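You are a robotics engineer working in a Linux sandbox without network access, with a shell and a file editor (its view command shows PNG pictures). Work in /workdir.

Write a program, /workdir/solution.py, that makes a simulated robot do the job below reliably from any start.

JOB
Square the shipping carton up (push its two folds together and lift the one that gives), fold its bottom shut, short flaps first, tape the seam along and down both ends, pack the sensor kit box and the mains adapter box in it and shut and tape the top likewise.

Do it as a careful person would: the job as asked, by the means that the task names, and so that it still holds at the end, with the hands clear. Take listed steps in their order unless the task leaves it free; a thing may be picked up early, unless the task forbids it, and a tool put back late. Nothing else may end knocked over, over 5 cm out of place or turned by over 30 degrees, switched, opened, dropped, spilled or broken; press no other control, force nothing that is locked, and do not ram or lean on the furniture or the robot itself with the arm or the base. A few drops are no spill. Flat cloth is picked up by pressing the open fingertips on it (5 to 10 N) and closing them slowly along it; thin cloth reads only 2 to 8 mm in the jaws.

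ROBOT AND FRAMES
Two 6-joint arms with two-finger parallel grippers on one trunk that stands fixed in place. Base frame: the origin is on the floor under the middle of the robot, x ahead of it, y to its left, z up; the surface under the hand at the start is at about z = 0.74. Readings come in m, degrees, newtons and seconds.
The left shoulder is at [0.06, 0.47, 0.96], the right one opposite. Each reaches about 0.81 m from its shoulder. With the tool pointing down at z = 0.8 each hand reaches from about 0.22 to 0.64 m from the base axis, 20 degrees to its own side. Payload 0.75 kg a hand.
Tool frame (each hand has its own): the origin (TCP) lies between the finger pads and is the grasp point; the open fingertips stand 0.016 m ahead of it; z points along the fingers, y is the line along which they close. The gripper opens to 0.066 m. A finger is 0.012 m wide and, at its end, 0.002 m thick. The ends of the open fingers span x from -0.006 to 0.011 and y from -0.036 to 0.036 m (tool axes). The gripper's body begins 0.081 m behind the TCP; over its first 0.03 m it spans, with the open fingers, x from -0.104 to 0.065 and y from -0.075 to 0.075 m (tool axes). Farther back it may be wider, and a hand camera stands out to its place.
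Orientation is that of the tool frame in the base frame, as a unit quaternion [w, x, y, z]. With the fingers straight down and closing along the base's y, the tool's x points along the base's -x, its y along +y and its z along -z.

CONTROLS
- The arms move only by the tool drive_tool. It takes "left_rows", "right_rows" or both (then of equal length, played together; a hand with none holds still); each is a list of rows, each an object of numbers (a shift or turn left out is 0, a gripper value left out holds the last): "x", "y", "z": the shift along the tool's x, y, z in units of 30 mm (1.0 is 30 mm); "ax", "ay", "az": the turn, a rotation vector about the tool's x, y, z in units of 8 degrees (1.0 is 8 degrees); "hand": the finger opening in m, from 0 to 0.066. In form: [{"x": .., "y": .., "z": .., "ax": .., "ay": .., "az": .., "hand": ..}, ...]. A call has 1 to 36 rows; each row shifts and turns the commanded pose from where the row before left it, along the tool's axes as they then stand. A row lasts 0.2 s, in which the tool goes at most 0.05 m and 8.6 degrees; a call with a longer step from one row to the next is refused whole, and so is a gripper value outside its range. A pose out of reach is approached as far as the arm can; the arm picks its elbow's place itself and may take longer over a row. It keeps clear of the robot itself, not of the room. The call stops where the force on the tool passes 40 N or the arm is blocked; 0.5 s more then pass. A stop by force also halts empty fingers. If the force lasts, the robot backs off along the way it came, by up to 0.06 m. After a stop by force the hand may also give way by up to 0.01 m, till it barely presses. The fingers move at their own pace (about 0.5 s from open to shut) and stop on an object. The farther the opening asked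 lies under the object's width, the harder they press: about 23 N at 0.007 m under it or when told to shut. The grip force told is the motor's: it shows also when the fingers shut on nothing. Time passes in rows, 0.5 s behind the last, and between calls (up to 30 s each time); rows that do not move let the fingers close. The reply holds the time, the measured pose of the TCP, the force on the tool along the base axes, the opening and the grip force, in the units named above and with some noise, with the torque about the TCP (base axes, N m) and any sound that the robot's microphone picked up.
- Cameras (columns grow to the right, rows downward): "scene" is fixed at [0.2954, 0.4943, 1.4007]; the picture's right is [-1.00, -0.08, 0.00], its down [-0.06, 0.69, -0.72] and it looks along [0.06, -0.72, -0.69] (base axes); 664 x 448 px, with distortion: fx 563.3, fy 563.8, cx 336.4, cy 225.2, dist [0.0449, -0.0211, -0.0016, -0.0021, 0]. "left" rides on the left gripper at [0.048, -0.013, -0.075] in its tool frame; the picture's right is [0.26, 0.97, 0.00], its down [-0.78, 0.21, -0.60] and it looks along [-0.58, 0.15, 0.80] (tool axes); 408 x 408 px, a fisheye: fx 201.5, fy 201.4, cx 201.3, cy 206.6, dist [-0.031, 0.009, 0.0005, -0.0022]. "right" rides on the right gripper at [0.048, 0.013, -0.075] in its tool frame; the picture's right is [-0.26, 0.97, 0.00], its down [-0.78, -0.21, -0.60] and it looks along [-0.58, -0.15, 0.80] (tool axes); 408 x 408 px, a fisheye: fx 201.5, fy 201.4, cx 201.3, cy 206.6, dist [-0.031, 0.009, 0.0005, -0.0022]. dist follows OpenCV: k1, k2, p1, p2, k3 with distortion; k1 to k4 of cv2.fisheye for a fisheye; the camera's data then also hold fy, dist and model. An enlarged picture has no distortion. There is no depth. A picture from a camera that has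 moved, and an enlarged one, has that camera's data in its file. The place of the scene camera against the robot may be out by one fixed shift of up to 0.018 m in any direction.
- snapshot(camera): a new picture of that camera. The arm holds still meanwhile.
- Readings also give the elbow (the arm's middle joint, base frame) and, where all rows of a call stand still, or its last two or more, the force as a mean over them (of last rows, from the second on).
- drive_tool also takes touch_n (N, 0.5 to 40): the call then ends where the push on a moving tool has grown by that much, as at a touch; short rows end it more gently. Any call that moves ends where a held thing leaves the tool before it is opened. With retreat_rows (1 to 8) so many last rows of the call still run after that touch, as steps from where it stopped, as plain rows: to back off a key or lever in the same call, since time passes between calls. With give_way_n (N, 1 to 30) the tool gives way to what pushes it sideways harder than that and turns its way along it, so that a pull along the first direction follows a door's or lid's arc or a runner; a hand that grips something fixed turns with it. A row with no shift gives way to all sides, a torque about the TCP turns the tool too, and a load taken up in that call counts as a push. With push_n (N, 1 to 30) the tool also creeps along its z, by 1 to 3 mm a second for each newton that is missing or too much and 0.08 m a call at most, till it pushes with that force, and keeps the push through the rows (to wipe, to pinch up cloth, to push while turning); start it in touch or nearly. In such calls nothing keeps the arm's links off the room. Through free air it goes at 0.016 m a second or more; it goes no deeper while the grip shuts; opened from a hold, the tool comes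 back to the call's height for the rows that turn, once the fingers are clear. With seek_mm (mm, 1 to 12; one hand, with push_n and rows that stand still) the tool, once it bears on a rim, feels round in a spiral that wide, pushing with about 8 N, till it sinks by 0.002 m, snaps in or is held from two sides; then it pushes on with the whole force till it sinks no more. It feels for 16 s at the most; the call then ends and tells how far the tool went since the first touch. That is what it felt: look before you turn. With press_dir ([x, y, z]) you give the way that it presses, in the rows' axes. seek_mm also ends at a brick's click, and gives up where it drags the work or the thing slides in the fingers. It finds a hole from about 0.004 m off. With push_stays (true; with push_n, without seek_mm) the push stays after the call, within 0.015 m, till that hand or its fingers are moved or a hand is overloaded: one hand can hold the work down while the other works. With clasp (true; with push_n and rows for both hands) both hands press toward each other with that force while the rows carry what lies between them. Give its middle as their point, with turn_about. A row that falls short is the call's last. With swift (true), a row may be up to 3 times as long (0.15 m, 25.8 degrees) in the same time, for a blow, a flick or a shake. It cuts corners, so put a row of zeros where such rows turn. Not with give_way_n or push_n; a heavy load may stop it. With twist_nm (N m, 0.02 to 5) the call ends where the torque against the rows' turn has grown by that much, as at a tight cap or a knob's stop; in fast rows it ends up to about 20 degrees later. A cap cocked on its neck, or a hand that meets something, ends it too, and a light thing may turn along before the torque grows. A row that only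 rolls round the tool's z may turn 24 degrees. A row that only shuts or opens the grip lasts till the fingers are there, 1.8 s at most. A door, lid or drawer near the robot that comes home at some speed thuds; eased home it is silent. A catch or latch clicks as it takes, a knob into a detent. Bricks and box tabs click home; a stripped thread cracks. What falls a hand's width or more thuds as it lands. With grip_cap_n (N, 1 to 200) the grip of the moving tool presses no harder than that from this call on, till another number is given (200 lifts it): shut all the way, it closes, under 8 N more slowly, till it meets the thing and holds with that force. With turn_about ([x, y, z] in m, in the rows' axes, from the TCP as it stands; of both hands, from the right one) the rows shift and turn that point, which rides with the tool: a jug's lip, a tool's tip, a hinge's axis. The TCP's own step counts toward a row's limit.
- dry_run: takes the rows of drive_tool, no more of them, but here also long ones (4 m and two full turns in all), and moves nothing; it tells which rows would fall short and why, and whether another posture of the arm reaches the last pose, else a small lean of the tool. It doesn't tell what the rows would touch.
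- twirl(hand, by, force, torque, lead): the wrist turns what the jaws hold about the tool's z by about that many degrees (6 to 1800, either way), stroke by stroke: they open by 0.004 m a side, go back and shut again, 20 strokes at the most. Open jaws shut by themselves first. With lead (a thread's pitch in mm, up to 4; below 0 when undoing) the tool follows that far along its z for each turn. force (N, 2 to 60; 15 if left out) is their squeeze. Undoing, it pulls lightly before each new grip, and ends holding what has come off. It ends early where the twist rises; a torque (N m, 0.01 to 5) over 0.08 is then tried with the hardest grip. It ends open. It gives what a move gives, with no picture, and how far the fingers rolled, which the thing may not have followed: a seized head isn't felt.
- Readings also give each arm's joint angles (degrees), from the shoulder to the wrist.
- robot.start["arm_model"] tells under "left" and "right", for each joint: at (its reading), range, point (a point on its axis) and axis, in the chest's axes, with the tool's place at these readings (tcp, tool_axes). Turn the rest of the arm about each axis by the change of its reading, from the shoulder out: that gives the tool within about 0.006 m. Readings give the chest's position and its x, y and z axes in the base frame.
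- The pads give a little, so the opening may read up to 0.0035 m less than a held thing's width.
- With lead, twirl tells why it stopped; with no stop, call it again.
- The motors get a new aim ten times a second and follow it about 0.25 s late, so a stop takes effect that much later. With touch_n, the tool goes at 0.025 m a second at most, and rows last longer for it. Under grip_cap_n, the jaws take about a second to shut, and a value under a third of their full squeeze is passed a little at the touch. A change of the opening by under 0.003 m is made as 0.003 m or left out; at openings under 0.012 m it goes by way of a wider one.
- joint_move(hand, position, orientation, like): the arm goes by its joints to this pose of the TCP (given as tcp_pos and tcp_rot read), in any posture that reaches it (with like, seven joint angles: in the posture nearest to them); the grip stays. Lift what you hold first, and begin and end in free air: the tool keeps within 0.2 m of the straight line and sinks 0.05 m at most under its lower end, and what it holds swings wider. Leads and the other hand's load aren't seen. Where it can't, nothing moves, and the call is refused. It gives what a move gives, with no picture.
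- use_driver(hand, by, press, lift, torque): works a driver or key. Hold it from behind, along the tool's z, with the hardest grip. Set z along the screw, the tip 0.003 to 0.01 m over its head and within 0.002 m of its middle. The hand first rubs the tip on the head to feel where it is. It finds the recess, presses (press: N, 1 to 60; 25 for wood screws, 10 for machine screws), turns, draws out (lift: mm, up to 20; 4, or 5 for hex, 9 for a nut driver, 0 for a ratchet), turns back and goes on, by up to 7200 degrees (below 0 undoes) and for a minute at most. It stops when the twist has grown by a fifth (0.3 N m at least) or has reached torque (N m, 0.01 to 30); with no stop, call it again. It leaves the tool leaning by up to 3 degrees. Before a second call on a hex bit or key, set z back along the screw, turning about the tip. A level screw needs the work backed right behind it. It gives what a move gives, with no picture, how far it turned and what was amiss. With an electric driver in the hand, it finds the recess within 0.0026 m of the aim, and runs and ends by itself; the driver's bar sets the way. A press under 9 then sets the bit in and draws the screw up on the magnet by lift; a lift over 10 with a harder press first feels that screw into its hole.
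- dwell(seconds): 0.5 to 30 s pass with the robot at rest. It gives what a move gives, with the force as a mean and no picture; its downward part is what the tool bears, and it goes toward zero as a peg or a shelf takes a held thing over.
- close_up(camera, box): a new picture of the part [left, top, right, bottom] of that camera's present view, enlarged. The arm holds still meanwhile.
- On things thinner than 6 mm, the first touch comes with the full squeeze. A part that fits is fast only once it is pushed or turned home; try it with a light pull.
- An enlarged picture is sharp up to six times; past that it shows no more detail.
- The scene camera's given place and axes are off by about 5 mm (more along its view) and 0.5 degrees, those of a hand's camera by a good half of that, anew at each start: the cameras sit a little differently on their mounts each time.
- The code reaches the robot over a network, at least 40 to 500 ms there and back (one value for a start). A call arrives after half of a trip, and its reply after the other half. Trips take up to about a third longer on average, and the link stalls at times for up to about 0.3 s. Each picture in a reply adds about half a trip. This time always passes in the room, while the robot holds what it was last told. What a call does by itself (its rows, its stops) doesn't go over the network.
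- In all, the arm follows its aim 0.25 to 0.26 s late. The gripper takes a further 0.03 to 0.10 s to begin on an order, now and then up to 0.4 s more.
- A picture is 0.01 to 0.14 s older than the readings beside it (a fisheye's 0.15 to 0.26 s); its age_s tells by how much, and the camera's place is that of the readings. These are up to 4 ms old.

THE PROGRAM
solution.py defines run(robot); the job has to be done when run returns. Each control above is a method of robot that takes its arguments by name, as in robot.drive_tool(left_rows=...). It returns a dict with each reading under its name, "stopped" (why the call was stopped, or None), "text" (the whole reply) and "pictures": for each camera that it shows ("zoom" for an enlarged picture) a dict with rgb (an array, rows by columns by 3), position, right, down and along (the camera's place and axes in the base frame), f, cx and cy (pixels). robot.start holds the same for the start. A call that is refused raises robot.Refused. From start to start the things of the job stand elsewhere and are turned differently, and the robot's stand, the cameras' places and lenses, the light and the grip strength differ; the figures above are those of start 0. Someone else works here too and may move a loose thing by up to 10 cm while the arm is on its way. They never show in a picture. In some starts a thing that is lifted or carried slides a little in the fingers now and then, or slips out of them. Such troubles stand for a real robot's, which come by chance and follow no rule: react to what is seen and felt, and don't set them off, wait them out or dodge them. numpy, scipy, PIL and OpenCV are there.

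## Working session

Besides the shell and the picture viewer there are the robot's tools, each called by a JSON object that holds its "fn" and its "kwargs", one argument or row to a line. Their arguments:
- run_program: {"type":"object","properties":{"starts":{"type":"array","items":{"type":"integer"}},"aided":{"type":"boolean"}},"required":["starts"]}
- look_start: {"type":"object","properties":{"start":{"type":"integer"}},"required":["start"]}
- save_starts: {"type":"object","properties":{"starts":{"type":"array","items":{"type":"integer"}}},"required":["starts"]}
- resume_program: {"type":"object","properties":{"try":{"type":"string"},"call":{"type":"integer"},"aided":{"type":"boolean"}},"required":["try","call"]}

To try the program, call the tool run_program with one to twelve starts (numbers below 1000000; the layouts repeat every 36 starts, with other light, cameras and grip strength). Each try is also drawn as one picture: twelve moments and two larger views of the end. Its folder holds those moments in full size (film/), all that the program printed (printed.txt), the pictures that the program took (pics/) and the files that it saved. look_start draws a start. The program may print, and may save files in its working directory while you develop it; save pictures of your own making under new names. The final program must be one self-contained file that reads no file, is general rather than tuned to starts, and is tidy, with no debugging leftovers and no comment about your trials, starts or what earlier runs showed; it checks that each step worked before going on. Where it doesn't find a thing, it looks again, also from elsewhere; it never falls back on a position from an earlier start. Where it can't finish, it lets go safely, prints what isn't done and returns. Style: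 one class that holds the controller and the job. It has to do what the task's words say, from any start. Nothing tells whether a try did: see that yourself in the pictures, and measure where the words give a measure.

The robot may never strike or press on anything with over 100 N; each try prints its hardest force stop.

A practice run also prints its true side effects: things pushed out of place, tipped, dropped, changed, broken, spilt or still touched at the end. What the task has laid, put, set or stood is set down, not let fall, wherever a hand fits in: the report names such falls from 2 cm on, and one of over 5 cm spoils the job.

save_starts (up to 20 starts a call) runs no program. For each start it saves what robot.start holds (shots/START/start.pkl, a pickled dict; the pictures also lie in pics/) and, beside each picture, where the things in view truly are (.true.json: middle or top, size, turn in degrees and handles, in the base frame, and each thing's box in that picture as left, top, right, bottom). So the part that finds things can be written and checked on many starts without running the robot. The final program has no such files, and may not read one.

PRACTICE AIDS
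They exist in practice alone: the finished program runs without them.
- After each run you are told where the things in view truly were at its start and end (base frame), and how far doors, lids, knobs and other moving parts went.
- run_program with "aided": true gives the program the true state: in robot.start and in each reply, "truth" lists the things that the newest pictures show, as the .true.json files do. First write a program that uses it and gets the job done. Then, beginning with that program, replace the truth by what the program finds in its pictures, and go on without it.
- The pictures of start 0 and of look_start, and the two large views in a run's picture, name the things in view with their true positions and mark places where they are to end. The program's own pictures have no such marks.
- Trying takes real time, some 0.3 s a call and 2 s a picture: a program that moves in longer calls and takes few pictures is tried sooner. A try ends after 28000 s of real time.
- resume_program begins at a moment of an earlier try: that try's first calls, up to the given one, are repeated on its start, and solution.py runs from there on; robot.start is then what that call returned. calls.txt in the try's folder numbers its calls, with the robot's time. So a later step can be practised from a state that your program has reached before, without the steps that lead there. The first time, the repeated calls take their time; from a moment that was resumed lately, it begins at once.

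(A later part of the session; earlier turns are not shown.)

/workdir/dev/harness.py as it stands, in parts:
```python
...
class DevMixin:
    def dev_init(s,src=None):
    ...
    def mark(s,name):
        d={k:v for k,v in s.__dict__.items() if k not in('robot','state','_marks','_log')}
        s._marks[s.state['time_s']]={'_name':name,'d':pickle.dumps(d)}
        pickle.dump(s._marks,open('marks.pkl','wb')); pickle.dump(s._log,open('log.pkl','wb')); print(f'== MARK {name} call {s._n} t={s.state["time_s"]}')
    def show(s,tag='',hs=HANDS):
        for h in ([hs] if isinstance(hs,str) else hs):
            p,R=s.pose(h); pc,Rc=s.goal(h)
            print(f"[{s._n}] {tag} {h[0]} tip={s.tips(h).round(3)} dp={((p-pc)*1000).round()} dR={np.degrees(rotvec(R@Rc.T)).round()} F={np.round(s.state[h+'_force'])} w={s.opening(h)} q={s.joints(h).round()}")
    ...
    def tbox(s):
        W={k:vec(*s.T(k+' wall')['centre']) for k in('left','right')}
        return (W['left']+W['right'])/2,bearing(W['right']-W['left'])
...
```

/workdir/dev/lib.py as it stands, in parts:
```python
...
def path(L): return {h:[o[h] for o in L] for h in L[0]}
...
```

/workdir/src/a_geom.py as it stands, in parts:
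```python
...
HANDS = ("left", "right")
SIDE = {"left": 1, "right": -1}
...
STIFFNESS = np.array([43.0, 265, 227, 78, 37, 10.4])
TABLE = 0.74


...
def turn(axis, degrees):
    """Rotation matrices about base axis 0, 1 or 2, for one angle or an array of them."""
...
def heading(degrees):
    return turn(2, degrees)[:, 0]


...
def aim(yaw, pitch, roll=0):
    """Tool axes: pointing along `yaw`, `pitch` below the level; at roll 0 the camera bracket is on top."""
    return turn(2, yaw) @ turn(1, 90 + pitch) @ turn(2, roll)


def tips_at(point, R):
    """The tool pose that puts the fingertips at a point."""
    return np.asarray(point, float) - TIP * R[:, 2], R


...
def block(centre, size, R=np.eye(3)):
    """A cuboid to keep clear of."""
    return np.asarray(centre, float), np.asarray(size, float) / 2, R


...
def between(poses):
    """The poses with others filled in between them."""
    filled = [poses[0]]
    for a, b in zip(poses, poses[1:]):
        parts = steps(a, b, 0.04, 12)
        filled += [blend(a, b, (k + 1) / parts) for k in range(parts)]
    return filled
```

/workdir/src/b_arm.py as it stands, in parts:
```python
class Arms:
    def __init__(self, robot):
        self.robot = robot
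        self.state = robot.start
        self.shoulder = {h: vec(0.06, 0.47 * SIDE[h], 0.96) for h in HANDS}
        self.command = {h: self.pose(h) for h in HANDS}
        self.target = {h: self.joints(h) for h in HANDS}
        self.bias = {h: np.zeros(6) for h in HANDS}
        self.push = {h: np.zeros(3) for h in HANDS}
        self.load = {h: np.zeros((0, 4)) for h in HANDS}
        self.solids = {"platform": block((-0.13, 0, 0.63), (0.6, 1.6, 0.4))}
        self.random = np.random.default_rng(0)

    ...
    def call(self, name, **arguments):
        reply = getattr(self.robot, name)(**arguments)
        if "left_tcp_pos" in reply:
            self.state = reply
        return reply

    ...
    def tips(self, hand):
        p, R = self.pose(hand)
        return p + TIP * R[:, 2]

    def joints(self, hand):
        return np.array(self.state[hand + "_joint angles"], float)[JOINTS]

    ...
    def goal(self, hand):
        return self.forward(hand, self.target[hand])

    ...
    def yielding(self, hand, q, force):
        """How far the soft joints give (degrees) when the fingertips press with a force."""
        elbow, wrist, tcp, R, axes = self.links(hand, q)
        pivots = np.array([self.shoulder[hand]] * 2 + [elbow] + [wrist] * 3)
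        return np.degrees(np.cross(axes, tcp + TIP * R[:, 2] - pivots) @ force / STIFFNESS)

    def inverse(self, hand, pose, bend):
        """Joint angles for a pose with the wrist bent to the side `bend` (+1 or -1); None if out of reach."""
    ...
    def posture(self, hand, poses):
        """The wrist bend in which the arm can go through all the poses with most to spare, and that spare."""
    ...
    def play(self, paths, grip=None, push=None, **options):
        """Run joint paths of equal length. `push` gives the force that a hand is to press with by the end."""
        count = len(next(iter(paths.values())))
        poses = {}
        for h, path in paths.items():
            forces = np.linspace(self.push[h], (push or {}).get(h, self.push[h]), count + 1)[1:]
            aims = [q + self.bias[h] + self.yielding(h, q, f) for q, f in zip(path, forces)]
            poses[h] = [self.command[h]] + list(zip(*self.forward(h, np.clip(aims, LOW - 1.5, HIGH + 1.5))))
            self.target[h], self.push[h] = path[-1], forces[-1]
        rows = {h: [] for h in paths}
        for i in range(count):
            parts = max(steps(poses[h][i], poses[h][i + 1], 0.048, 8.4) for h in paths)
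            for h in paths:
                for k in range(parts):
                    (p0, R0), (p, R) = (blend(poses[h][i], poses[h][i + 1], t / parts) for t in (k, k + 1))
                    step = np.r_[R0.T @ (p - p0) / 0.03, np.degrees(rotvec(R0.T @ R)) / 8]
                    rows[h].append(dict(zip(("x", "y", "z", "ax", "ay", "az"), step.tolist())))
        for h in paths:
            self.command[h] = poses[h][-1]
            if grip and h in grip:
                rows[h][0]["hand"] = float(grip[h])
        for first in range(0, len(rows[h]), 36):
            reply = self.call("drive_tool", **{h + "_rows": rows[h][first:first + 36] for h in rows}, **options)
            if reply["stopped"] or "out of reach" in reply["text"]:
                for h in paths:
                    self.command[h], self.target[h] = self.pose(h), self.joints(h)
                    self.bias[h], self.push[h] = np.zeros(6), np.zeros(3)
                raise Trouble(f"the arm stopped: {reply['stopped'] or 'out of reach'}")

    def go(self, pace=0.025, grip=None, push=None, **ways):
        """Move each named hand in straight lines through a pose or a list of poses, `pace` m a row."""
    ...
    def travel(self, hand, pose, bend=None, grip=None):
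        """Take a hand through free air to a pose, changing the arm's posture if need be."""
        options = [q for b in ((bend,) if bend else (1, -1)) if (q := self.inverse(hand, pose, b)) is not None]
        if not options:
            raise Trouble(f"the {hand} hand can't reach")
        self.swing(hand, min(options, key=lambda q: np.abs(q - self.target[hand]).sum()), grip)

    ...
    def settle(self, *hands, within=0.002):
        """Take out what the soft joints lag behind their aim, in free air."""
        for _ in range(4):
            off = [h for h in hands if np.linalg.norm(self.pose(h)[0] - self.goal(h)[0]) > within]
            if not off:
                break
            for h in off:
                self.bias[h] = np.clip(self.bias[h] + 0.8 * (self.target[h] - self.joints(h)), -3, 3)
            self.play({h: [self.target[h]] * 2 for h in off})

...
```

```bash
cd /workdir; cat tmp/ident.py; cat > tmp/id2.py <<'E'
import pickle,numpy as np
exec(open('/workdir/src/a_geom.py').read())
np.set_printoptions(precision=2,suppress=True,linewidth=200)
for run in ('025_start6','025_start9'):
  L=pickle.load(open(f'/workdir/runs/{run}/log.pkl','rb'))
  for h in HANDS[:1]:
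    D=[l for l in L if l[0]==h]
    print(run,h)
    for _,a,b,m,F,T,n in D[:24]:
        print(b.round(), 'dq',(b-a).round(1),'err',(m-b).round(1),F)
E
python3 tmp/id2.py
```

```text
import pickle,glob
exec(open('/workdir/src/a_geom.py').read()); exec(open('/workdir/src/b_arm.py').read())
np.set_printoptions(precision=3,suppress=True,linewidth=200)
class Rb: start=pickle.load(open('/workdir/shots/0/start.pkl','rb'))
a=Arms(Rb)
for f in sorted(glob.glob('runs/025*/log.pkl')):
    L=pickle.load(open(f,'rb'))
    for h in HANDS:
        D=[l for l in L if l[0]==h]
        q0=np.array([l[1] for l in D]); qc=np.array([l[2] for l in D]); qm=np.array([l[3] for l in D])
        tau=np.array([a.jacobian(h,l[3]).T@np.r_[l[4],l[5]] for l in D])
        e=qm-qc; prev=np.vstack([qm[:1],qm[:-1]]); mv=qm-prev
        print(f[5:16],h)
        for j in range(6):
            big=np.abs(mv[:,j])>0.5; big[0]=False
            el,wr,tcp,R,ax=a.links(h,qm)
            # gravity lever
            piv=[a.shoulder[h],a.shoulder[h],el,wr,wr,wr][j]
            g=np.einsum('ij,ij->i',np.cross((wr+tcp)/2-piv,-Z),ax[j])
            M=np.column_stack([np.ones(len(e)),np.sign(mv[:,j]),g])[big]
            c,res=np.linalg.lstsq(M,e[big,j],rcond=None)[:2]
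            M2=np.column_stack([np.radians(e[:,j]),g,np.ones(len(e))]); k=np.linalg.lstsq(M2,tau[:,j],rcond=None)[0]
            print(f'  j{j+1} off,fric,grav',c,'res',np.std(M@c-e[big,j]).round(2),'| K,g,c',k,'res',np.std(M2@k-tau[:,j]).round(2),'tau sd',tau[:,j].std().round(2))
025_start6 left
[  -5.    7.  116.   55.   79. -114.] dq [ -47.5   -6.3   34.7   55.2   -7.2 -156. ] err [ 0.3  0.7 -0.1  0.4  0.3 -0. ] [5.1, 1.5, -1.2]
[  -7.    7.  114.   60.   80. -117.] dq [-2.2 -0.5 -1.4  4.8  0.2 -2.9] err [ 0.2  0.8  0.7  0.3  0.1 -0.2] [-0.5, -1.1, -2.9]
[30. 15. 84. -0. 79.  4.] dq [ 37.8   7.8 -30.5 -60.1  -0.3 120.8] err [-0.3 -0.3  0.4  0.6  0.1 -0.7] [-4.6, 3.4, -1.5]
[29. 10. 84.  1. 72. -3.] dq [-1.5 -4.9  0.5  0.9 -7.4 -6.8] err [0.3 0.7 0.  0.1 0.2 0.5] [5.3, -3.0, 0.6]
[ -2.   9. 118.  72.  71. -73.] dq [-30.8  -0.4  33.8  71.8  -1.2 -70. ] err [ 0.3  0.7 -0.2  0.4  0.3 -0.5] [4.8, -0.2, -2.1]
[ -1.   6. 115.  74.  68. -70.] dq [ 0.8 -2.9 -3.3  1.6 -2.8  2.4] err [-0.4  0.7  0.8  0.3  0.5 -0.5] [-0.7, 0.5, -2.8]
[ 36. -16. 102.   7.  88. -68.] dq [ 37.  -22.4 -12.6 -67.2  20.    2.7] err [-0.4  0.1  0.9  0.2 -0.5 -0.5] [1.0, 1.1, -2.6]
[ 35. -16. 103.   9.  90. -66.] dq [-1.  -0.   0.7  1.9  2.6  1.3] err [ 0.3 -0.1  0.1 -0.2 -0.5 -0.4] [3.3, -1.4, 1.4]
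[ 30.   7.  78.   9.  82. -18.] dq [ -5.   23.2 -24.3   0.4  -8.2  48.2] err [-0.  -0.5  0.5  0.1  0.2 -0.4] [-3.9, 1.8, -2.5]
[ 30.   6.  79.  12.  80. -24.] dq [ 0.4 -0.8  0.5  3.  -2.3 -6.2] err [-0.4  0.3  0.  -0.2  0.1  0.3] [1.5, -0.1, 0.8]
[ 10.  -3.  95.  18.  82. -84.] dq [-19.9  -9.7  15.9   6.1   2.4 -59.5] err [-0.3  0.5 -0.   0.7 -0.1 -0.2] [5.3, -1.3, 2.1]
[ 10.  -3.  96.  15.  81. -80.] dq [-0.2 -0.2  1.5 -3.4 -1.4  4.3] err [-0.1  0.4  0.1  0.9 -0.2 -1.1] [4.5, -1.2, 1.6]
[  11.  -11.  117.   31.   74. -119.] dq [  1.   -7.4  20.8  16.3  -6.7 -38.9] err [-0.4  0.3  0.1  0.5 -0.3 -0.3] [5.0, -1.0, 0.9]
[  11.  -11.  117.   31.   74. -119.] dq [ 0.2 -0.4 -0.1 -0.1  0.2 -0.1] err [-0.4  0.3  0.3  0.4 -0.4 -0.4] [2.9, -0.6, -0.5]
[  20.   28.   81.   63.   72. -143.] dq [  9.2  39.7 -36.6  31.6  -2.8 -24.6] err [-0.3 -0.3  0.7 -0.1 -0.  -0. ] [-6.1, 2.7, -0.1]
[  21.   29.   78.   63.   69. -141.] dq [ 0.9  0.7 -2.   0.1 -2.4  2.8] err [-0.3 -0.2  0.5  0.2 -0.1 -0.7] [-5.7, 3.0, 0.0]
[  22.   20.   90.   40.   65. -123.] dq [  0.8  -9.6  11.8 -23.2  -4.2  17.7] err [-0.3  1.2 -0.6  0.5  0.2 -0.5] [7.3, -2.4, -0.9]
[  21.   19.   89.   40.   63. -115.] dq [-1.3 -0.6 -1.   0.5 -1.8  7.5] err [ 0.1  0.9  0.6  0.4  0.  -0.9] [1.2, -0.6, -2.8]
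[  12.   13.   72.   11.   88. -111.] dq [ -8.7  -5.6 -17.6 -29.5  25.2   4.8] err [-0.1  0.8  0.8  0.8 -0.3 -0.5] [0.5, -0.6, -1.9]
[  12.   14.   69.   18.   87. -118.] dq [-0.3  0.3 -2.4  7.2 -1.8 -7.7] err [ 0.   0.5  0.9  0.1 -0.3  0.3] [-2.0, -0.5, -2.3]
[ 18.  -9. 125.  62.  61. -45.] dq [  6.  -23.   55.9  44.4 -25.5  73.1] err [-0.2  0.7 -0.4  0.2  0.2 -0.9] [4.5, -1.8, 0.2]
[ 18.  -9. 126.  60.  60. -44.] dq [ 0.  -0.   0.7 -1.8 -0.9  0.8] err [-0.3  0.4 -0.2  0.8  0.4 -1. ] [4.6, -1.0, -0.4]
[55.  5. 78.  1. 94.  5.] dq [ 37.   14.2 -48.2 -59.3  33.2  49.3] err [ 0.1 -0.6  1.  -0.4 -0.4  0.1] [-3.2, 5.3, -2.9]
[56.  5. 77.  1. 93.  3.] dq [ 1.3 -0.2 -0.4 -0.3 -0.7 -1.8] err [-0.2 -0.3  0.9 -0.2 -0.3  0.3] [-1.8, 3.7, -3.3]
025_start9 left
[  -5.    7.  116.   55.   79. -114.] dq [ -56.9   -8.1   32.2   55.2   -2.9 -165.1] err [ 0.2  1.  -0.1  0.5  0.3 -0. ] [5.9, 0.5, -0.2]
[  -7.    7.  114.   60.   80. -117.] dq [-2.2 -0.5 -1.4  4.8  0.2 -2.9] err [ 0.1  1.1  0.7  0.4  0.4 -0.1] [0.9, -0.5, -2.7]
[30. 15. 84. -0. 79.  4.] dq [ 37.8   7.8 -30.5 -60.1  -0.3 120.8] err [-0.6 -0.4  0.6  1.  -0.1 -0.8] [-5.1, 3.6, -1.6]
[29. 10. 84.  1. 72. -3.] dq [-1.5 -4.9  0.5  0.9 -7.4 -6.8] err [-0.2  1.1  0.   0.7  0.4 -0.1] [2.3, -2.5, -0.8]
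[ -2.   9. 118.  72.  71. -73.] dq [-30.8  -0.4  33.8  71.8  -1.2 -70. ] err [ 0.2  1.1 -0.3  0.2  0.6  0. ] [5.1, -0.5, -0.9]
[ -1.   6. 115.  74.  68. -70.] dq [ 0.8 -2.9 -3.3  1.6 -2.8  2.4] err [-0.6  1.4  0.6  0.4  1.  -0.9] [0.2, -0.3, -2.2]
[ 36. -16. 102.   7.  88. -68.] dq [ 37.  -22.4 -12.6 -67.2  20.    2.7] err [-1.   0.2  0.9  0.7 -0.2 -0.8] [0.6, 0.5, -3.1]
[ 35. -16. 103.   9.  90. -66.] dq [-1.  -0.   0.7  1.9  2.6  1.3] err [-0.2  0.1  0.1  0.3 -0.3 -0.8] [2.0, -2.4, 1.0]
[ 30.   7.  78.   9.  82. -18.] dq [ -5.   23.2 -24.3   0.4  -8.2  48.2] err [ 0.1 -0.4  0.7  0.4 -0.  -0.8] [-3.4, 1.8, -2.1]
[ 30.   6.  79.  12.  80. -24.] dq [ 0.4 -0.8  0.5  3.  -2.3 -6.2] err [-0.4  0.4  0.1  0.4 -0.1 -0. ] [4.4, -3.4, 1.9]
[ 10.  -3.  95.  18.  82. -84.] dq [-19.9  -9.7  15.9   6.1   2.4 -59.5] err [-0.2  0.9 -0.2  0.7  0.1  0. ] [6.1, -2.1, 1.2]
[ 10.  -3.  96.  15.  81. -80.] dq [-0.2 -0.2  1.5 -3.4 -1.4  4.3] err [-0.3  0.6  0.2  1.  -0.2 -1.1] [5.6, -0.9, 2.4]
[  11.  -11.  117.   31.   74. -119.] dq [  1.   -7.4  20.8  16.3  -6.7 -38.9] err [-0.7  0.6  0.   0.7 -0.  -0.3] [4.8, -0.3, 1.1]
[  11.  -11.  117.   31.   74. -119.] dq [ 0.2 -0.4 -0.1 -0.1  0.2 -0.1] err [-0.8  0.5  0.2  0.6  0.1 -0.8] [2.5, -0.2, -1.0]
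[  20.   28.   81.   63.   72. -143.] dq [  9.2  39.7 -36.6  31.6  -2.8 -24.6] err [-0.4 -0.3  0.8  0.1  0.1  0.2] [-4.9, 3.9, -0.3]
[  21.   29.   78.   63.   69. -141.] dq [ 0.9  0.7 -2.   0.1 -2.4  2.8] err [-0.4 -0.   0.2  0.2  0.6 -0.3] [-6.4, 3.3, -0.2]
[  22.   20.   90.   40.   65. -123.] dq [  0.8  -9.6  11.8 -23.2  -4.2  17.7] err [-0.5  1.2 -0.4  0.6  0.1 -0.8] [6.1, -2.1, -1.0]
[  21.   19.   89.   40.   63. -115.] dq [-1.3 -0.6 -1.   0.5 -1.8  7.5] err [ 0.2  1.   0.6  0.3 -0.1 -0.7] [1.8, -1.3, -1.9]
[  12.   13.   72.   11.   88. -111.] dq [ -8.7  -5.6 -17.6 -29.5  25.2   4.8] err [-0.4  1.3  0.5  1.1  0.  -0.8] [0.5, -0.8, -3.3]
[  12.   14.   69.   18.   87. -118.] dq [-0.3  0.3 -2.4  7.2 -1.8 -7.7] err [-0.3  0.8  0.8  0.7  0.  -0.2] [-1.4, -0.4, -3.0]
[ 18.  -9. 125.  62.  61. -45.] dq [  6.  -23.   55.9  44.4 -25.5  73.1] err [-0.5  0.7 -0.2  0.3  0.6 -1.3] [4.4, -0.8, 0.5]
[ 18.  -9. 126.  60.  60. -44.] dq [ 0.  -0.   0.7 -1.8 -0.9  0.8] err [-0.6  0.6 -0.1  0.8  0.5 -1. ] [4.7, -0.7, -0.3]
[55.  5. 78.  1. 94.  5.] dq [ 37.   14.2 -48.2 -59.3  33.2  49.3] err [-0.5 -0.7  1.1  0.4 -0.6 -0.7] [-3.5, 5.1, -3.8]
[56.  5. 77.  1. 93.  3.] dq [ 1.3 -0.2 -0.4 -0.3 -0.7 -1.8] err [-0.4 -0.3  0.9  0.  -0.4  0.3] [-1.2, 0.7, -1.9]
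```

```bash
cd /workdir; python3 - <<'E'
s=open('src/a_geom.py').read()
s=s.replace('''TABLE = 0.74
''','''LAG = np.array([0.2, 0.55, 0.42, 0.1, 0.2, 0.3])
SAG = np.array([0.0, 0.35, 0.3, 0.3, 0.0, -0.3])
TABLE = 0.74
''',1)
open('src/a_geom.py','w').write(s)
s=open('src/b_arm.py').read()
s=s.replace('''        self.push = {h: np.zeros(3) for h in HANDS}
''','''        self.trend = {h: np.zeros(6) for h in HANDS}
        self.push = {h: np.zeros(3) for h in HANDS}
''')
s=s.replace('''            aims = [q + self.bias[h] + self.yielding(h, q, f) for q, f in zip(path, forces)]
''','''            aims = []
            for q, force in zip(path, forces):
                self.trend[h] = np.clip(self.trend[h] + (q - self.target[h]) / 0.15, -1, 1)
                self.target[h], self.push[h] = q, force
                aims.append(q + self.bias[h] + LAG * self.trend[h] - SAG + self.yielding(h, q, force))
''').replace('''            self.target[h], self.push[h] = path[-1], forces[-1]
''','')
s=s.replace('''                self.bias[h] = np.clip(self.bias[h] + 0.8 * (self.target[h] - self.joints(h)), -3, 3)
''','''                short = self.target[h] - self.joints(h)
                self.bias[h] = np.clip(self.bias[h] + 0.7 * short, -2, 2)
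                self.trend[h] = np.clip(self.trend[h] + short / 0.2, -1, 1)
''')
open('src/b_arm.py','w').write(s)
E
cat > solution.py <<'E'
for f in ('src/a_geom','src/b_arm','dev/harness'): exec(open(f'/workdir/{f}.py').read())
class D(DevMixin,Arms): pass
def run(robot):
    d=D(robot); d.dev_init('023'); d.fl(); d.show()
    c,yaw=d.tbox(); c[2]=0.9125
    t=heading(yaw+180); w=np.cross(Z,t)   # t toward left; w toward robot
    d.solids['carton']=block((c[0],c[1],0.866),(0.215,0.155,0.252),turn(2,yaw))
    d.go(left=tips_at(d.tips('left')+Z*0.1,d.goal('left')[1]),right=tips_at(d.tips('right')+Z*0.1,d.goal('right')[1])); d.show()
    R={'left':aim(yaw+20,45),'right':aim(yaw+180,45)}
    P=lambda a,z: {h:tips_at(c-SIDE[h]*w*a+Z*z,R[h]) for h in HANDS}
    for h in HANDS:
        b=d.posture(h,[P(0.115,0.12)[h],P(0.115,0.05)[h],P(0.02,0.0)[h]]); print(h,b)
        d.travel(h,P(0.115,0.12)[h],b[0])
    d.show('up')
    d.go(**P(0.115,0.055)); d.show('pre');d.settle(*HANDS); d.show('pre'); d.mark('pre')
    for a,z in ((0.09,0.055),(0.08,0.055),(0.07,0.055),(0.055,0.055),(0.04,0.05),(0.03,0.035),(0.025,0.008)):
        d.go(0.008,**P(a,z)); d.show(f'{a}'); d.fl()
    d.go(**P(0.025,0.12)); d.fl(); d.mark('end')
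E
```

```text
(no output)
```

{"fn": "resume_program", "kwargs": {
  "try": "023_start9",
  "call": 67,
  "aided": true
}}

```text
start 9: the program crashed; ended at 165 s after 2 calls; force stops 0; side effects: none; picture: runs/028_start9/film.png
truly, at the start (base frame, m): sensor kit box middle [0.631, 0.087, 0.76], turned 86.0 degrees; shipping carton inside top [0.406, -0.058, 0.818], turned -90.0 degrees; mains adapter box middle [0.5, 0.184, 0.76], turned 149.0 degrees; shipping carton back bottom flap middle [0.36, -0.208, 0.751], turned to 0.0 degrees (shut 90.0, open 0.0); shipping carton left bottom flap middle [0.366, -0.028, 0.748], turned to 0.0 degrees (shut 90.0, open 0.0); shipping carton front bottom flap middle [0.361, -0.058, 0.742], turned to 0.0 degrees (shut 90.0, open 0.0); blue patch lead middle [0.363, 0.322, 0.743]; shipping carton right bottom flap middle [0.364, -0.238, 0.744], turned to -0.0 degrees (shut 90.0, open 0.0); shipping carton back wall middle [0.449, -0.209, 0.751], turned to 178.0 degrees (shut 90.0, open 0.0); shipping carton left wall middle [0.45, -0.029, 0.748], turned to 2.0 degrees (shut 90.0, open 0.0); blue patch plug middle [0.472, 0.298, 0.746], turned -90.0 degrees; shipping carton right wall middle [0.449, -0.239, 0.744], turned to 2.0 degrees (shut 90.0, open 0.0); blue patch plug middle [0.472, 0.346, 0.746], turned -90.0 degrees; shipping carton left top flap middle [0.535, -0.029, 0.748], turned to 0.0 degrees (shut 90.0, open 0.0); shipping carton back top flap middle [0.538, -0.209, 0.751], turned to 0.0 degrees (shut 90.0, open 0.0); shipping carton front top flap middle [0.539, -0.059, 0.742], turned to 0.0 degrees (shut 90.0, open 0.0)
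truly, at the end (base frame, m): shipping carton middle [0.296, -0.033, 0.866], turned -103.0 degrees; sensor kit box middle [0.646, 0.088, 0.76], turned 95.0 degrees; shipping carton inside top [0.371, -0.05, 0.911], turned -103.0 degrees; mains adapter box middle [0.523, 0.164, 0.76], turned 153.0 degrees; shipping carton left bottom flap middle [0.384, 0.016, 0.926], turned to 71.1 degrees (shut 90.0, open 0.0); shipping carton right bottom flap middle [0.356, -0.123, 0.925], turned to 71.5 degrees (shut 90.0, open 0.0); shipping carton back bottom flap middle [0.445, -0.074, 0.955], turned to -1.5 degrees (shut 90.0, open 0.0); shipping carton front bottom flap middle [0.295, -0.033, 0.955], turned to -1.4 degrees (shut 90.0, open 0.0); shipping carton left wall middle [0.394, 0.051, 0.866], turned to 87.4 degrees (shut 90.0, open 0.0); shipping carton right wall middle [0.346, -0.158, 0.866], turned to 87.4 degrees (shut 90.0, open 0.0); shipping carton back wall middle [0.444, -0.073, 0.866], turned to 92.6 degrees (shut 90.0, open 0.0); shipping carton left top flap middle [0.394, 0.051, 0.782], turned to 0.0 degrees (shut 90.0, open 0.0); shipping carton right top flap middle [0.346, -0.157, 0.782], turned to 0.4 degrees (shut 90.0, open 0.0); shipping carton back top flap middle [0.443, -0.073, 0.778], turned to 1.8 degrees (shut 90.0, open 0.0); shipping carton front top flap middle [0.296, -0.033, 0.778], turned to 0.6 degrees (shut 90.0, open 0.0); blue patch plug middle [0.472, 0.298, 0.746], turned -90.0 degrees
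truly, parts that move: shipping carton back bottom flap turns from 90 (shut) to 0 (open) degrees: 0 at the start, -1.5 to 0 on the way, -1.5 at the end; shipping carton left bottom flap turns from 90 (shut) to 0 (open) degrees: 0 at the start, 0 to 71.1 on the way, 71.1 at the end; shipping carton front bottom flap turns from 90 (shut) to 0 (open) degrees: 0 at the start, -1.4 to 0 on the way, -1.4 at the end; shipping carton right bottom flap turns from 90 (shut) to 0 (open) degrees: -0 at the start, -0 to 71.5 on the way, 71.5 at the end; shipping carton back wall turns from 90 (shut) to 0 (open) degrees: 178 at the start, 92.6 to 178 on the way, 92.6 at the end; shipping carton left wall turns from 90 (shut) to 0 (open) degrees: 2 at the start, 2 to 87.4 on the way, 87.4 at the end; shipping carton right wall turns from 90 (shut) to 0 (open) degrees: 2 at the start, 2 to 87.4 on the way, 87.4 at the end; shipping carton left top flap turns from 90 (shut) to 0 (open) degrees: 0 at the start, 0 to 0 on the way, 0 at the end
[1]  wall 87 bot L71 R72 F-1 B-2 top L0 R0 F1 B2 c=[ 0.37  -0.054  0.866] yaw=-103 tilt=90
[1]  l tip=[0.376 0.016 0.94 ] dp=[-0. -0. -0.] dR=[-0.  0.  0.] F=[ 4. -4. -1.] w=0.0 q=[  42.   26.   84. -133.  -56.   98.]
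[1]  r tip=[ 0.349 -0.128  0.948] dp=[-0. -0. -1.] dR=[0. 0. 0.] F=[ 3.  2. -1.] w=0.0 q=[  36.    2.  119. -127.  -37.  100.]
[2]  l tip=[0.375 0.017 1.028] dp=[ -0.   1. -12.] dR=[ 1.  1. -0.] F=[ 0. -0. -4.] w=0.0 q=[  42.   23.   72. -140.  -68.  111.]
[2]  r tip=[ 0.348 -0.129  1.042] dp=[-1. -1. -7.] dR=[-1.  1.  0.] F=[ 0.  0. -3.] w=0.0 q=[  36.   -5.  107. -142.  -51.  120.]
left (None, -1)
Traceback (most recent call last):
  File "solution.py", line 13, in run
    d.travel(h,P(0.115,0.12)[h],b[0])
    ~~~~~~~~^^^^^^^^^^^^^^^^^^^^^^^^^
  File "<string>", line 232, in travel
<run_path>.Trouble: the left hand can't reach
```

```bash
cd /workdir; sed -i "s/R={'left':aim(yaw+20,45),/R={'left':aim(yaw+40,35),/; s/P(0.115,0.12)/P(0.105,0.11)/g; s/P(0.115,/P(0.105,/g" solution.py
cat > dev/fake.py <<'E'
# offline stand-in: perfect tracking, for checking reach of experiment scripts
import pickle,numpy as np
E
python3 - <<'E'
import pickle
for f in ('src/a_geom','src/b_arm'): exec(open(f'/workdir/{f}.py').read())
class Rb: start=pickle.load(open('/workdir/shots/0/start.pkl','rb'))
d=Arms(Rb); c=vec(0.37,-0.054,0.9125); yaw=-103
t=heading(yaw+180); w=np.cross(Z,t)
R={'left':aim(yaw+40,35),'right':aim(yaw+180,45)}
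P=lambda a,z: {h:tips_at(c-SIDE[h]*w*a+Z*z,R[h]) for h in HANDS}
for h in HANDS: print(d.posture(h,[P(0.105,0.11)[h],P(0.105,0.05)[h],P(0.02,0.0)[h]]))
E
```

```text
(None, -1)
(1, np.float64(13.972316513738345))
```

```bash
cd /workdir; python3 - <<'E'
import pickle
for f in ('src/a_geom','src/b_arm'): exec(open(f'/workdir/{f}.py').read())
class Rb: start=pickle.load(open('/workdir/shots/0/start.pkl','rb'))
d=Arms(Rb); c=vec(0.37,-0.054,0.9125); yaw=-103
t=heading(yaw+180); w=np.cross(Z,t)
for y,p in ((40,35),(40,45),(45,50),(30,45)):
  R={'left':aim(yaw+y,p),'right':aim(yaw+180,45)}
  P=lambda a,z: {h:tips_at(c-SIDE[h]*w*a+Z*z,R[h]) for h in HANDS}
  h='left'; print(y,p)
  for o in between([P(0.105,0.11)[h],P(0.105,0.05)[h],P(0.02,0.0)[h]]): q=d.inverse(h,o,1); print(None if q is None else q.round())
E
```

```text
40 35
[ 50.  33.  63.  21.  31. -26.]
[ 50.  34.  67.  25.  27. -30.]
[ 50.  36.  70.  30.  23. -36.]
[ 52.  32.  79.  35.  17. -40.]
[ 54.  30.  87.  43.  11. -48.]
[ 56.  28.  94.  63.   6. -67.]
40 45
[ 50.  39.  46.  12.  50. -17.]
[ 50.  39.  53.  13.  45. -18.]
[ 50.  40.  57.  14.  40. -20.]
[ 52.  35.  68.  14.  33. -20.]
[ 54.  32.  78.  14.  26. -19.]
[ 56.  29.  86.  13.  21. -17.]
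45 50
[52. 44. 35.  5. 61. -7.]
[52. 43. 43.  5. 54. -8.]
[52. 43. 49.  5. 48. -8.]
[54. 38. 62.  4. 40. -7.]
[56. 34. 72.  3. 34. -4.]
[58. 31. 81. -0. 29.  0.]
30 45
[ 48.  42.  41.  21.  56. -31.]
[ 48.  42.  48.  23.  51. -34.]
[ 48.  42.  53.  25.  46. -37.]
[ 49.  37.  65.  27.  38. -39.]
[ 51.  33.  75.  30.  32. -42.]
[ 53.  30.  84.  33.  26. -44.]
```

```bash
cd /workdir; sed -i "s/aim(yaw+40,35)/aim(yaw+30,45)/" solution.py
```

```text
(no output)
```

{"fn": "resume_program", "kwargs": {
  "try": "023_start9",
  "call": 67,
  "aided": true
}}

```text
start 9: the program crashed; ended at 197 s after 20 calls; force stops 0; side effects: pk carton back bottom is still touched; pk carton front bottom is still touched; picture: runs/029_start9/film.png
truly, at the start (base frame, m): sensor kit box middle [0.631, 0.087, 0.76], turned 86.0 degrees; shipping carton inside top [0.406, -0.058, 0.818], turned -90.0 degrees; mains adapter box middle [0.5, 0.184, 0.76], turned 149.0 degrees; shipping carton back bottom flap middle [0.36, -0.208, 0.751], turned to 0.0 degrees (shut 90.0, open 0.0); shipping carton left bottom flap middle [0.366, -0.028, 0.748], turned to 0.0 degrees (shut 90.0, open 0.0); shipping carton front bottom flap middle [0.361, -0.058, 0.742], turned to 0.0 degrees (shut 90.0, open 0.0); blue patch lead middle [0.363, 0.322, 0.743]; shipping carton right bottom flap middle [0.364, -0.238, 0.744], turned to -0.0 degrees (shut 90.0, open 0.0); shipping carton back wall middle [0.449, -0.209, 0.751], turned to 178.0 degrees (shut 90.0, open 0.0); shipping carton left wall middle [0.45, -0.029, 0.748], turned to 2.0 degrees (shut 90.0, open 0.0); blue patch plug middle [0.472, 0.298, 0.746], turned -90.0 degrees; shipping carton right wall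 middle [0.449, -0.239, 0.744], turned to 2.0 degrees (shut 90.0, open 0.0); blue patch plug middle [0.472, 0.346, 0.746], turned -90.0 degrees; shipping carton left top flap middle [0.535, -0.029, 0.748], turned to 0.0 degrees (shut 90.0, open 0.0); shipping carton back top flap middle [0.538, -0.209, 0.751], turned to 0.0 degrees (shut 90.0, open 0.0); shipping carton front top flap middle [0.539, -0.059, 0.742], turned to 0.0 degrees (shut 90.0, open 0.0)
truly, at the end (base frame, m): shipping carton middle [0.306, -0.039, 0.866], turned -79.0 degrees; sensor kit box middle [0.646, 0.088, 0.76], turned 95.0 degrees; shipping carton inside top [0.381, -0.025, 0.911], turned -79.0 degrees; mains adapter box middle [0.523, 0.164, 0.76], turned 153.0 degrees; shipping carton front bottom flap middle [0.309, -0.039, 0.954], turned to 5.3 degrees (shut 90.0, open 0.0); shipping carton back bottom flap middle [0.451, -0.011, 0.955], turned to 8.9 degrees (shut 90.0, open 0.0); shipping carton back wall middle [0.457, -0.01, 0.866], turned to 90.1 degrees (shut 90.0, open 0.0); shipping carton left bottom flap middle [0.368, 0.045, 0.924], turned to 72.5 degrees (shut 90.0, open 0.0); shipping carton right bottom flap middle [0.395, -0.094, 0.924], turned to 72.7 degrees (shut 90.0, open 0.0); shipping carton left wall middle [0.361, 0.08, 0.866], turned to 89.9 degrees (shut 90.0, open 0.0); shipping carton right wall middle [0.402, -0.129, 0.866], turned to 89.9 degrees (shut 90.0, open 0.0); shipping carton front top flap middle [0.313, -0.038, 0.777], turned to 9.3 degrees (shut 90.0, open 0.0); shipping carton back top flap middle [0.459, -0.01, 0.778], turned to -1.4 degrees (shut 90.0, open 0.0); shipping carton left top flap middle [0.362, 0.08, 0.781], turned to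 0.0 degrees (shut 90.0, open 0.0); shipping carton right top flap middle [0.402, -0.129, 0.781], turned to 0.4 degrees (shut 90.0, open 0.0); carton leaflet middle [0.808, -0.044, 0.873], turned -84.0 degrees
truly, parts that move: shipping carton back bottom flap turns from 90 (shut) to 0 (open) degrees: 0 at the start, -1.5 to 9.2 on the way, 8.9 at the end; shipping carton left bottom flap turns from 90 (shut) to 0 (open) degrees: 0 at the start, 0 to 72.5 on the way, 72.5 at the end; shipping carton front bottom flap turns from 90 (shut) to 0 (open) degrees: 0 at the start, -1.4 to 9.2 on the way, 5.3 at the end; shipping carton right bottom flap turns from 90 (shut) to 0 (open) degrees: -0 at the start, -0 to 72.7 on the way, 72.7 at the end; shipping carton back wall turns from 90 (shut) to 0 (open) degrees: 178 at the start, 90.1 to 178 on the way, 90.1 at the end; shipping carton left wall turns from 90 (shut) to 0 (open) degrees: 2 at the start, 2 to 89.9 on the way, 89.9 at the end; shipping carton right wall turns from 90 (shut) to 0 (open) degrees: 2 at the start, 2 to 89.9 on the way, 89.9 at the end; shipping carton left top flap turns from 90 (shut) to 0 (open) degrees: 0 at the start, 0 to 0 on the way, 0 at the end
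184.7
[10] 0.09 l tip=[ 0.466 -0.069  0.972] dp=[8. 4. 4.] dR=[-0. -1.  1.] F=[11. -9. 17.] w=0.0 q=[ 48.  39.  58.  24.  43. -36.]
[10] 0.09 r tip=[ 0.27  -0.029  0.968] dp=[-12.   4.   1.] dR=[-0.  0.  1.] F=[-9. -5.  3.] w=0.0 q=[ 58.   3. 114.  36.  24. -48.]
[11]  wall 90 bot L71 R72 F8 B8 top L0 R0 F8 B-7 c=[ 0.359 -0.051  0.866] yaw=-101 tilt=90
[12] 0.08 l tip=[ 0.467 -0.059  0.972] dp=[19. 12.  4.] dR=[-0. -1.  2.] F=[13. -8. 17.] w=0.0 q=[ 47.  37.  62.  24.  42. -36.]
[12] 0.08 r tip=[ 0.274 -0.029  0.968] dp=[-17.   7.   1.] dR=[-0.  1.  2.] F=[-12.  -5.   4.] w=0.0 q=[ 57.   4. 113.  38.  26. -50.]
[13]  wall 90 bot L71 R72 F8 B9 top L0 R0 F11 B-7 c=[ 0.361 -0.046  0.866] yaw=-98 tilt=90
[14] 0.07 l tip=[ 0.468 -0.05   0.972] dp=[29. 19.  4.] dR=[-0. -1.  3.] F=[15. -8. 16.] w=0.0 q=[ 47.  35.  65.  24.  40. -36.]
[14] 0.07 r tip=[ 0.278 -0.028  0.968] dp=[-24.   9.   1.] dR=[-0.  1.  3.] F=[-14.  -6.   3.] w=0.0 q=[ 57.   4. 112.  39.  27. -52.]
[15]  wall 90 bot L72 R72 F9 B9 top L0 R0 F11 B-6 c=[ 0.363 -0.042  0.866] yaw=-94 tilt=90
[16] 0.055 l tip=[ 0.469 -0.036  0.972] dp=[44. 30.  5.] dR=[ 0. -2.  5.] F=[20. -4. 17.] w=0.0 q=[ 46.  32.  70.  24.  37. -37.]
[16] 0.055 r tip=[ 0.285 -0.029  0.967] dp=[-30.  12.  -0.] dR=[-0.  1.  3.] F=[-17.  -7.   4.] w=0.0 q=[ 55.   5. 111.  41.  29. -55.]
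[17]  wall 90 bot L72 R72 F9 B9 top L0 R0 F14 B-6 c=[ 0.368 -0.036  0.865] yaw=-88 tilt=89
[18] 0.04 l tip=[ 0.471 -0.022  0.973] dp=[60. 40. 10.] dR=[-0. -3.  6.] F=[23. -0. 20.] w=0.0 q=[ 46.  30.  74.  24.  34. -37.]
[18] 0.04 r tip=[ 0.295 -0.029  0.967] dp=[-35.  15.   4.] dR=[0. 1. 4.] F=[-22. -11.   9.] w=0.0 q=[ 54.   6. 110.  44.  30. -59.]
[19]  wall 90 bot L72 R72 F9 B9 top L0 R0 F16 B-5 c=[ 0.374 -0.029  0.865] yaw=-82 tilt=89
  !![20] stopped in row 3 (left hand): the arm was blocked (hand on something outside); the commanded pose is now the measured one
Traceback (most recent call last):
  File "solution.py", line 17, in run
    d.go(0.008,**P(a,z)); d.show(f'{a}'); d.fl()
    ~~~~^^^^^^^^^^^^^^^^
  File "<string>", line 226, in go
  File "<string>", line 212, in play
<run_path>.Trouble: the arm stopped: stopped in row 3 (left hand): the arm was blocked (hand on something outside); the commanded pose is now the measured one
```

```bash
cd /workdir; cat > solution.py <<'E'
for f in ('src/a_geom','src/b_arm','dev/harness'): exec(open(f'/workdir/{f}.py').read())
class D(DevMixin,Arms): pass
def run(robot):
    d=D(robot); d.dev_init('023'); d.fl(); d.show()
    c,yaw=d.tbox(); c[2]=0.9125
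    t=heading(yaw+180); w=np.cross(Z,t)   # t toward left; w toward robot
    R={h:d.goal(h)[1] for h in HANDS}
    P=lambda r,phi: {h:tips_at(c+SIDE[h]*t*(0.106-r*np.sin(np.radians(phi)))+Z*r*np.cos(np.radians(phi)),R[h]) for h in HANDS}
    d.go(0.01,**P(0.055,60)); d.fl()
    d.go(0.01,**P(0.055,90)); d.show(); d.fl()
    d.go(0.01,**P(0.055,120)); d.show(); d.fl()
    for k in range(2):
        d.call('dwell',seconds=30); d.show(); d.fl('held')
        d.go(0.01,**P(0.055,90)); d.go(0.01,**P(0.055,50));  d.fl('rest')
        d.go(0.01,**P(0.055,90)); d.go(0.01,**P(0.055,120))
    for k in range(5):
        d.go(0.02,**{h:[P(0.055,a)[h] for a in (90,60,90,120)] for h in HANDS})
    d.show(); d.fl()
    d.go(0.01,**P(0.055,90)); d.go(0.01,**P(0.055,50));  d.fl('rest')
    d.mark('end')
E
```

```text
(no output)
```

{"fn": "resume_program", "kwargs": {
  "try": "023_start9",
  "call": 67,
  "aided": true
}}

```text
start 9: the program ran to its end; ended at 265 s after 30 calls; force stops 0; side effects: none; picture: runs/030_start9/film.png
truly, at the start (base frame, m): sensor kit box middle [0.631, 0.087, 0.76], turned 86.0 degrees; shipping carton inside top [0.406, -0.058, 0.818], turned -90.0 degrees; mains adapter box middle [0.5, 0.184, 0.76], turned 149.0 degrees; shipping carton back bottom flap middle [0.36, -0.208, 0.751], turned to 0.0 degrees (shut 90.0, open 0.0); shipping carton left bottom flap middle [0.366, -0.028, 0.748], turned to 0.0 degrees (shut 90.0, open 0.0); shipping carton front bottom flap middle [0.361, -0.058, 0.742], turned to 0.0 degrees (shut 90.0, open 0.0); blue patch lead middle [0.363, 0.322, 0.743]; shipping carton right bottom flap middle [0.364, -0.238, 0.744], turned to -0.0 degrees (shut 90.0, open 0.0); shipping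 carton back wall middle [0.449, -0.209, 0.751], turned to 178.0 degrees (shut 90.0, open 0.0); shipping carton left wall middle [0.45, -0.029, 0.748], turned to 2.0 degrees (shut 90.0, open 0.0); blue patch plug middle [0.472, 0.298, 0.746], turned -90.0 degrees; shipping carton right wall middle [0.449, -0.239, 0.744], turned to 2.0 degrees (shut 90.0, open 0.0); blue patch plug middle [0.472, 0.346, 0.746], turned -90.0 degrees; shipping carton left top flap middle [0.535, -0.029, 0.748], turned to 0.0 degrees (shut 90.0, open 0.0); shipping carton back top flap middle [0.538, -0.209, 0.751], turned to 0.0 degrees (shut 90.0, open 0.0); shipping carton front top flap middle [0.539, -0.059, 0.742], turned to 0.0 degrees (shut 90.0, open 0.0)
truly, at the end (base frame, m): shipping carton middle [0.309, -0.031, 0.866], turned -103.0 degrees; sensor kit box middle [0.646, 0.088, 0.76], turned 95.0 degrees; shipping carton inside top [0.383, -0.048, 0.911], turned -103.0 degrees; mains adapter box middle [0.523, 0.164, 0.76], turned 153.0 degrees; shipping carton left bottom flap middle [0.397, 0.018, 0.925], turned to 71.5 degrees (shut 90.0, open 0.0); shipping carton right bottom flap middle [0.368, -0.12, 0.925], turned to 71.5 degrees (shut 90.0, open 0.0); shipping carton left wall middle [0.407, 0.053, 0.866], turned to 87.5 degrees (shut 90.0, open 0.0); shipping carton right wall middle [0.359, -0.155, 0.866], turned to 87.5 degrees (shut 90.0, open 0.0); shipping carton front bottom flap middle [0.308, -0.031, 0.955], turned to -1.5 degrees (shut 90.0, open 0.0); shipping carton back bottom flap middle [0.458, -0.071, 0.955], turned to -1.2 degrees (shut 90.0, open 0.0); shipping carton back wall middle [0.457, -0.071, 0.866], turned to 92.5 degrees (shut 90.0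, open 0.0); shipping carton left top flap middle [0.407, 0.053, 0.782], turned to 0.0 degrees (shut 90.0, open 0.0); shipping carton right top flap middle [0.359, -0.155, 0.782], turned to 0.4 degrees (shut 90.0, open 0.0); shipping carton front top flap middle [0.309, -0.031, 0.778], turned to 1.1 degrees (shut 90.0, open 0.0); shipping carton back top flap middle [0.456, -0.071, 0.778], turned to 1.6 degrees (shut 90.0, open 0.0); blue patch plug middle [0.472, 0.298, 0.746], turned -90.0 degrees
truly, parts that move: shipping carton back bottom flap turns from 90 (shut) to 0 (open) degrees: 0 at the start, -3.4 to 0 on the way, -1.2 at the end; shipping carton left bottom flap turns from 90 (shut) to 0 (open) degrees: 0 at the start, 0 to 123.9 on the way, 71.5 at the end; shipping carton front bottom flap turns from 90 (shut) to 0 (open) degrees: 0 at the start, -2.4 to 0 on the way, -1.5 at the end; shipping carton right bottom flap turns from 90 (shut) to 0 (open) degrees: -0 at the start, -0 to 123.4 on the way, 71.5 at the end; shipping carton back wall turns from 90 (shut) to 0 (open) degrees: 178 at the start, 92.2 to 178 on the way, 92.5 at the end; shipping carton left wall turns from 90 (shut) to 0 (open) degrees: 2 at the start, 2 to 87.8 on the way, 87.5 at the end; shipping carton right wall turns from 90 (shut) to 0 (open) degrees: 2 at the start, 2 to 87.8 on the way, 87.5 at the end; shipping carton left top flap turns from 90 (shut) to 0 (open) degrees: 0 at the start, 0 to 0 on the way, 0 at the end
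F-1 B-2 top L0 R0 F1 B2 c=[ 0.37  -0.054  0.866] yaw=-103 tilt=90
[1]  l tip=[0.376 0.016 0.94 ] dp=[-0. -0. -0.] dR=[-0.  0.  0.] F=[ 4. -4. -1.] w=0.0 q=[  42.   26.   84. -133.  -56.   98.]
[1]  r tip=[ 0.349 -0.128  0.948] dp=[-0. -0. -1.] dR=[0. 0. 0.] F=[ 3.  2. -1.] w=0.0 q=[  36.    2.  119. -127.  -37.  100.]
[3]  wall 87 bot L72 R73 F-1 B-2 top L0 R0 F1 B2 c=[ 0.372 -0.056  0.866] yaw=-104 tilt=90
[4]  l tip=[ 0.38  -0.004  0.907] dp=[-1. -0. -6.] dR=[ 1.  0. -0.] F=[ 0. -2.  4.] w=0.0 q=[  43.   32.   81. -132.  -53.   97.]
[4]  r tip=[ 0.365 -0.106  0.919] dp=[ 6. -3.  6.] dR=[ 0. -2. -0.] F=[-3. -7. 15.] w=0.0 q=[  38.    9.  117. -121.  -32.   93.]
[5]  wall 87 bot L105 R91 F-1 B-2 top L0 R0 F0 B3 c=[ 0.376 -0.056  0.866] yaw=-104 tilt=90
[6]  l tip=[ 0.379 -0.003  0.888] dp=[-4. -6.  3.] dR=[-1. -0. -0.] F=[ 0. -3.  9.] w=0.0 q=[  43.   33.   84. -128.  -50.   92.]
[6]  r tip=[ 0.374 -0.104  0.917] dp=[16.  6. 32.] dR=[ 2. -5.  1.] F=[-1. -2. 27.] w=0.0 q=[  38.   10.  118. -113.  -30.   82.]
[7]  wall 87 bot L124 R93 F-2 B-3 top L0 R0 F-0 B5 c=[ 0.378 -0.056  0.866] yaw=-104 tilt=90
[8]  l tip=[ 0.379 -0.003  0.888] dp=[-4. -6.  3.] dR=[-1. -0. -0.] F=[-0. -3.  9.] w=0.0 q=[  43.   33.   84. -128.  -50.   91.]
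[8]  r tip=[ 0.374 -0.104  0.917] dp=[17.  6. 31.] dR=[ 2. -6.  1.] F=[ 1. -1. 30.] w=0.0 q=[  38.   10.  118. -112.  -29.   81.]
[9] held wall 87 bot L124 R93 F-2 B-3 top L0 R0 F-0 B5 c=[ 0.378 -0.056  0.866] yaw=-104 tilt=90
[12] rest wall 87 bot L72 R72 F-2 B-0 top L0 R0 F1 B2 c=[ 0.374 -0.054  0.866] yaw=-104 tilt=90
[15]  l tip=[ 0.379 -0.002  0.888] dp=[-4. -5.  3.] dR=[-0. -0. -0.] F=[-3. -1. 11.] w=0.0 q=[  43.   33.   84. -129.  -51.   92.]
[15]  r tip=[ 0.365 -0.11   0.892] dp=[7. 0. 7.] dR=[ 1. -1. -1.] F=[ 3.  1. 11.] w=0.0 q=[  38.   12.  119. -113.  -30.   84.]
[16] held wall 88 bot L123 R123 F-2 B-1 top L0 R0 F-0 B4 c=[ 0.38  -0.054  0.866] yaw=-104 tilt=90
[19] rest wall 88 bot L72 R72 F-2 B-1 top L0 R0 F1 B2 c=[ 0.378 -0.053  0.866] yaw=-104 tilt=90
[26]  l tip=[ 0.38  -0.     0.887] dp=[-3. -3.  2.] dR=[-0.  0. -0.] F=[-0. -1. 11.] w=0.0 q=[  42.   33.   84. -129.  -51.   92.]
[26]  r tip=[ 0.358 -0.104  0.892] dp=[1. 6. 7.] dR=[ 1. -0. -0.] F=[ 2.  3. 12.] w=0.0 q=[  39.   12.  119. -112.  -30.   84.]
[27]  wall 87 bot L123 R123 F-2 B-1 top L0 R0 F1 B2 c=[ 0.383 -0.051  0.866] yaw=-103 tilt=90
[30] rest wall 88 bot L72 R72 F-2 B-1 top L0 R0 F1 B2 c=[ 0.383 -0.051  0.866] yaw=-103 tilt=90
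== MARK end call 30 t=264.3
```

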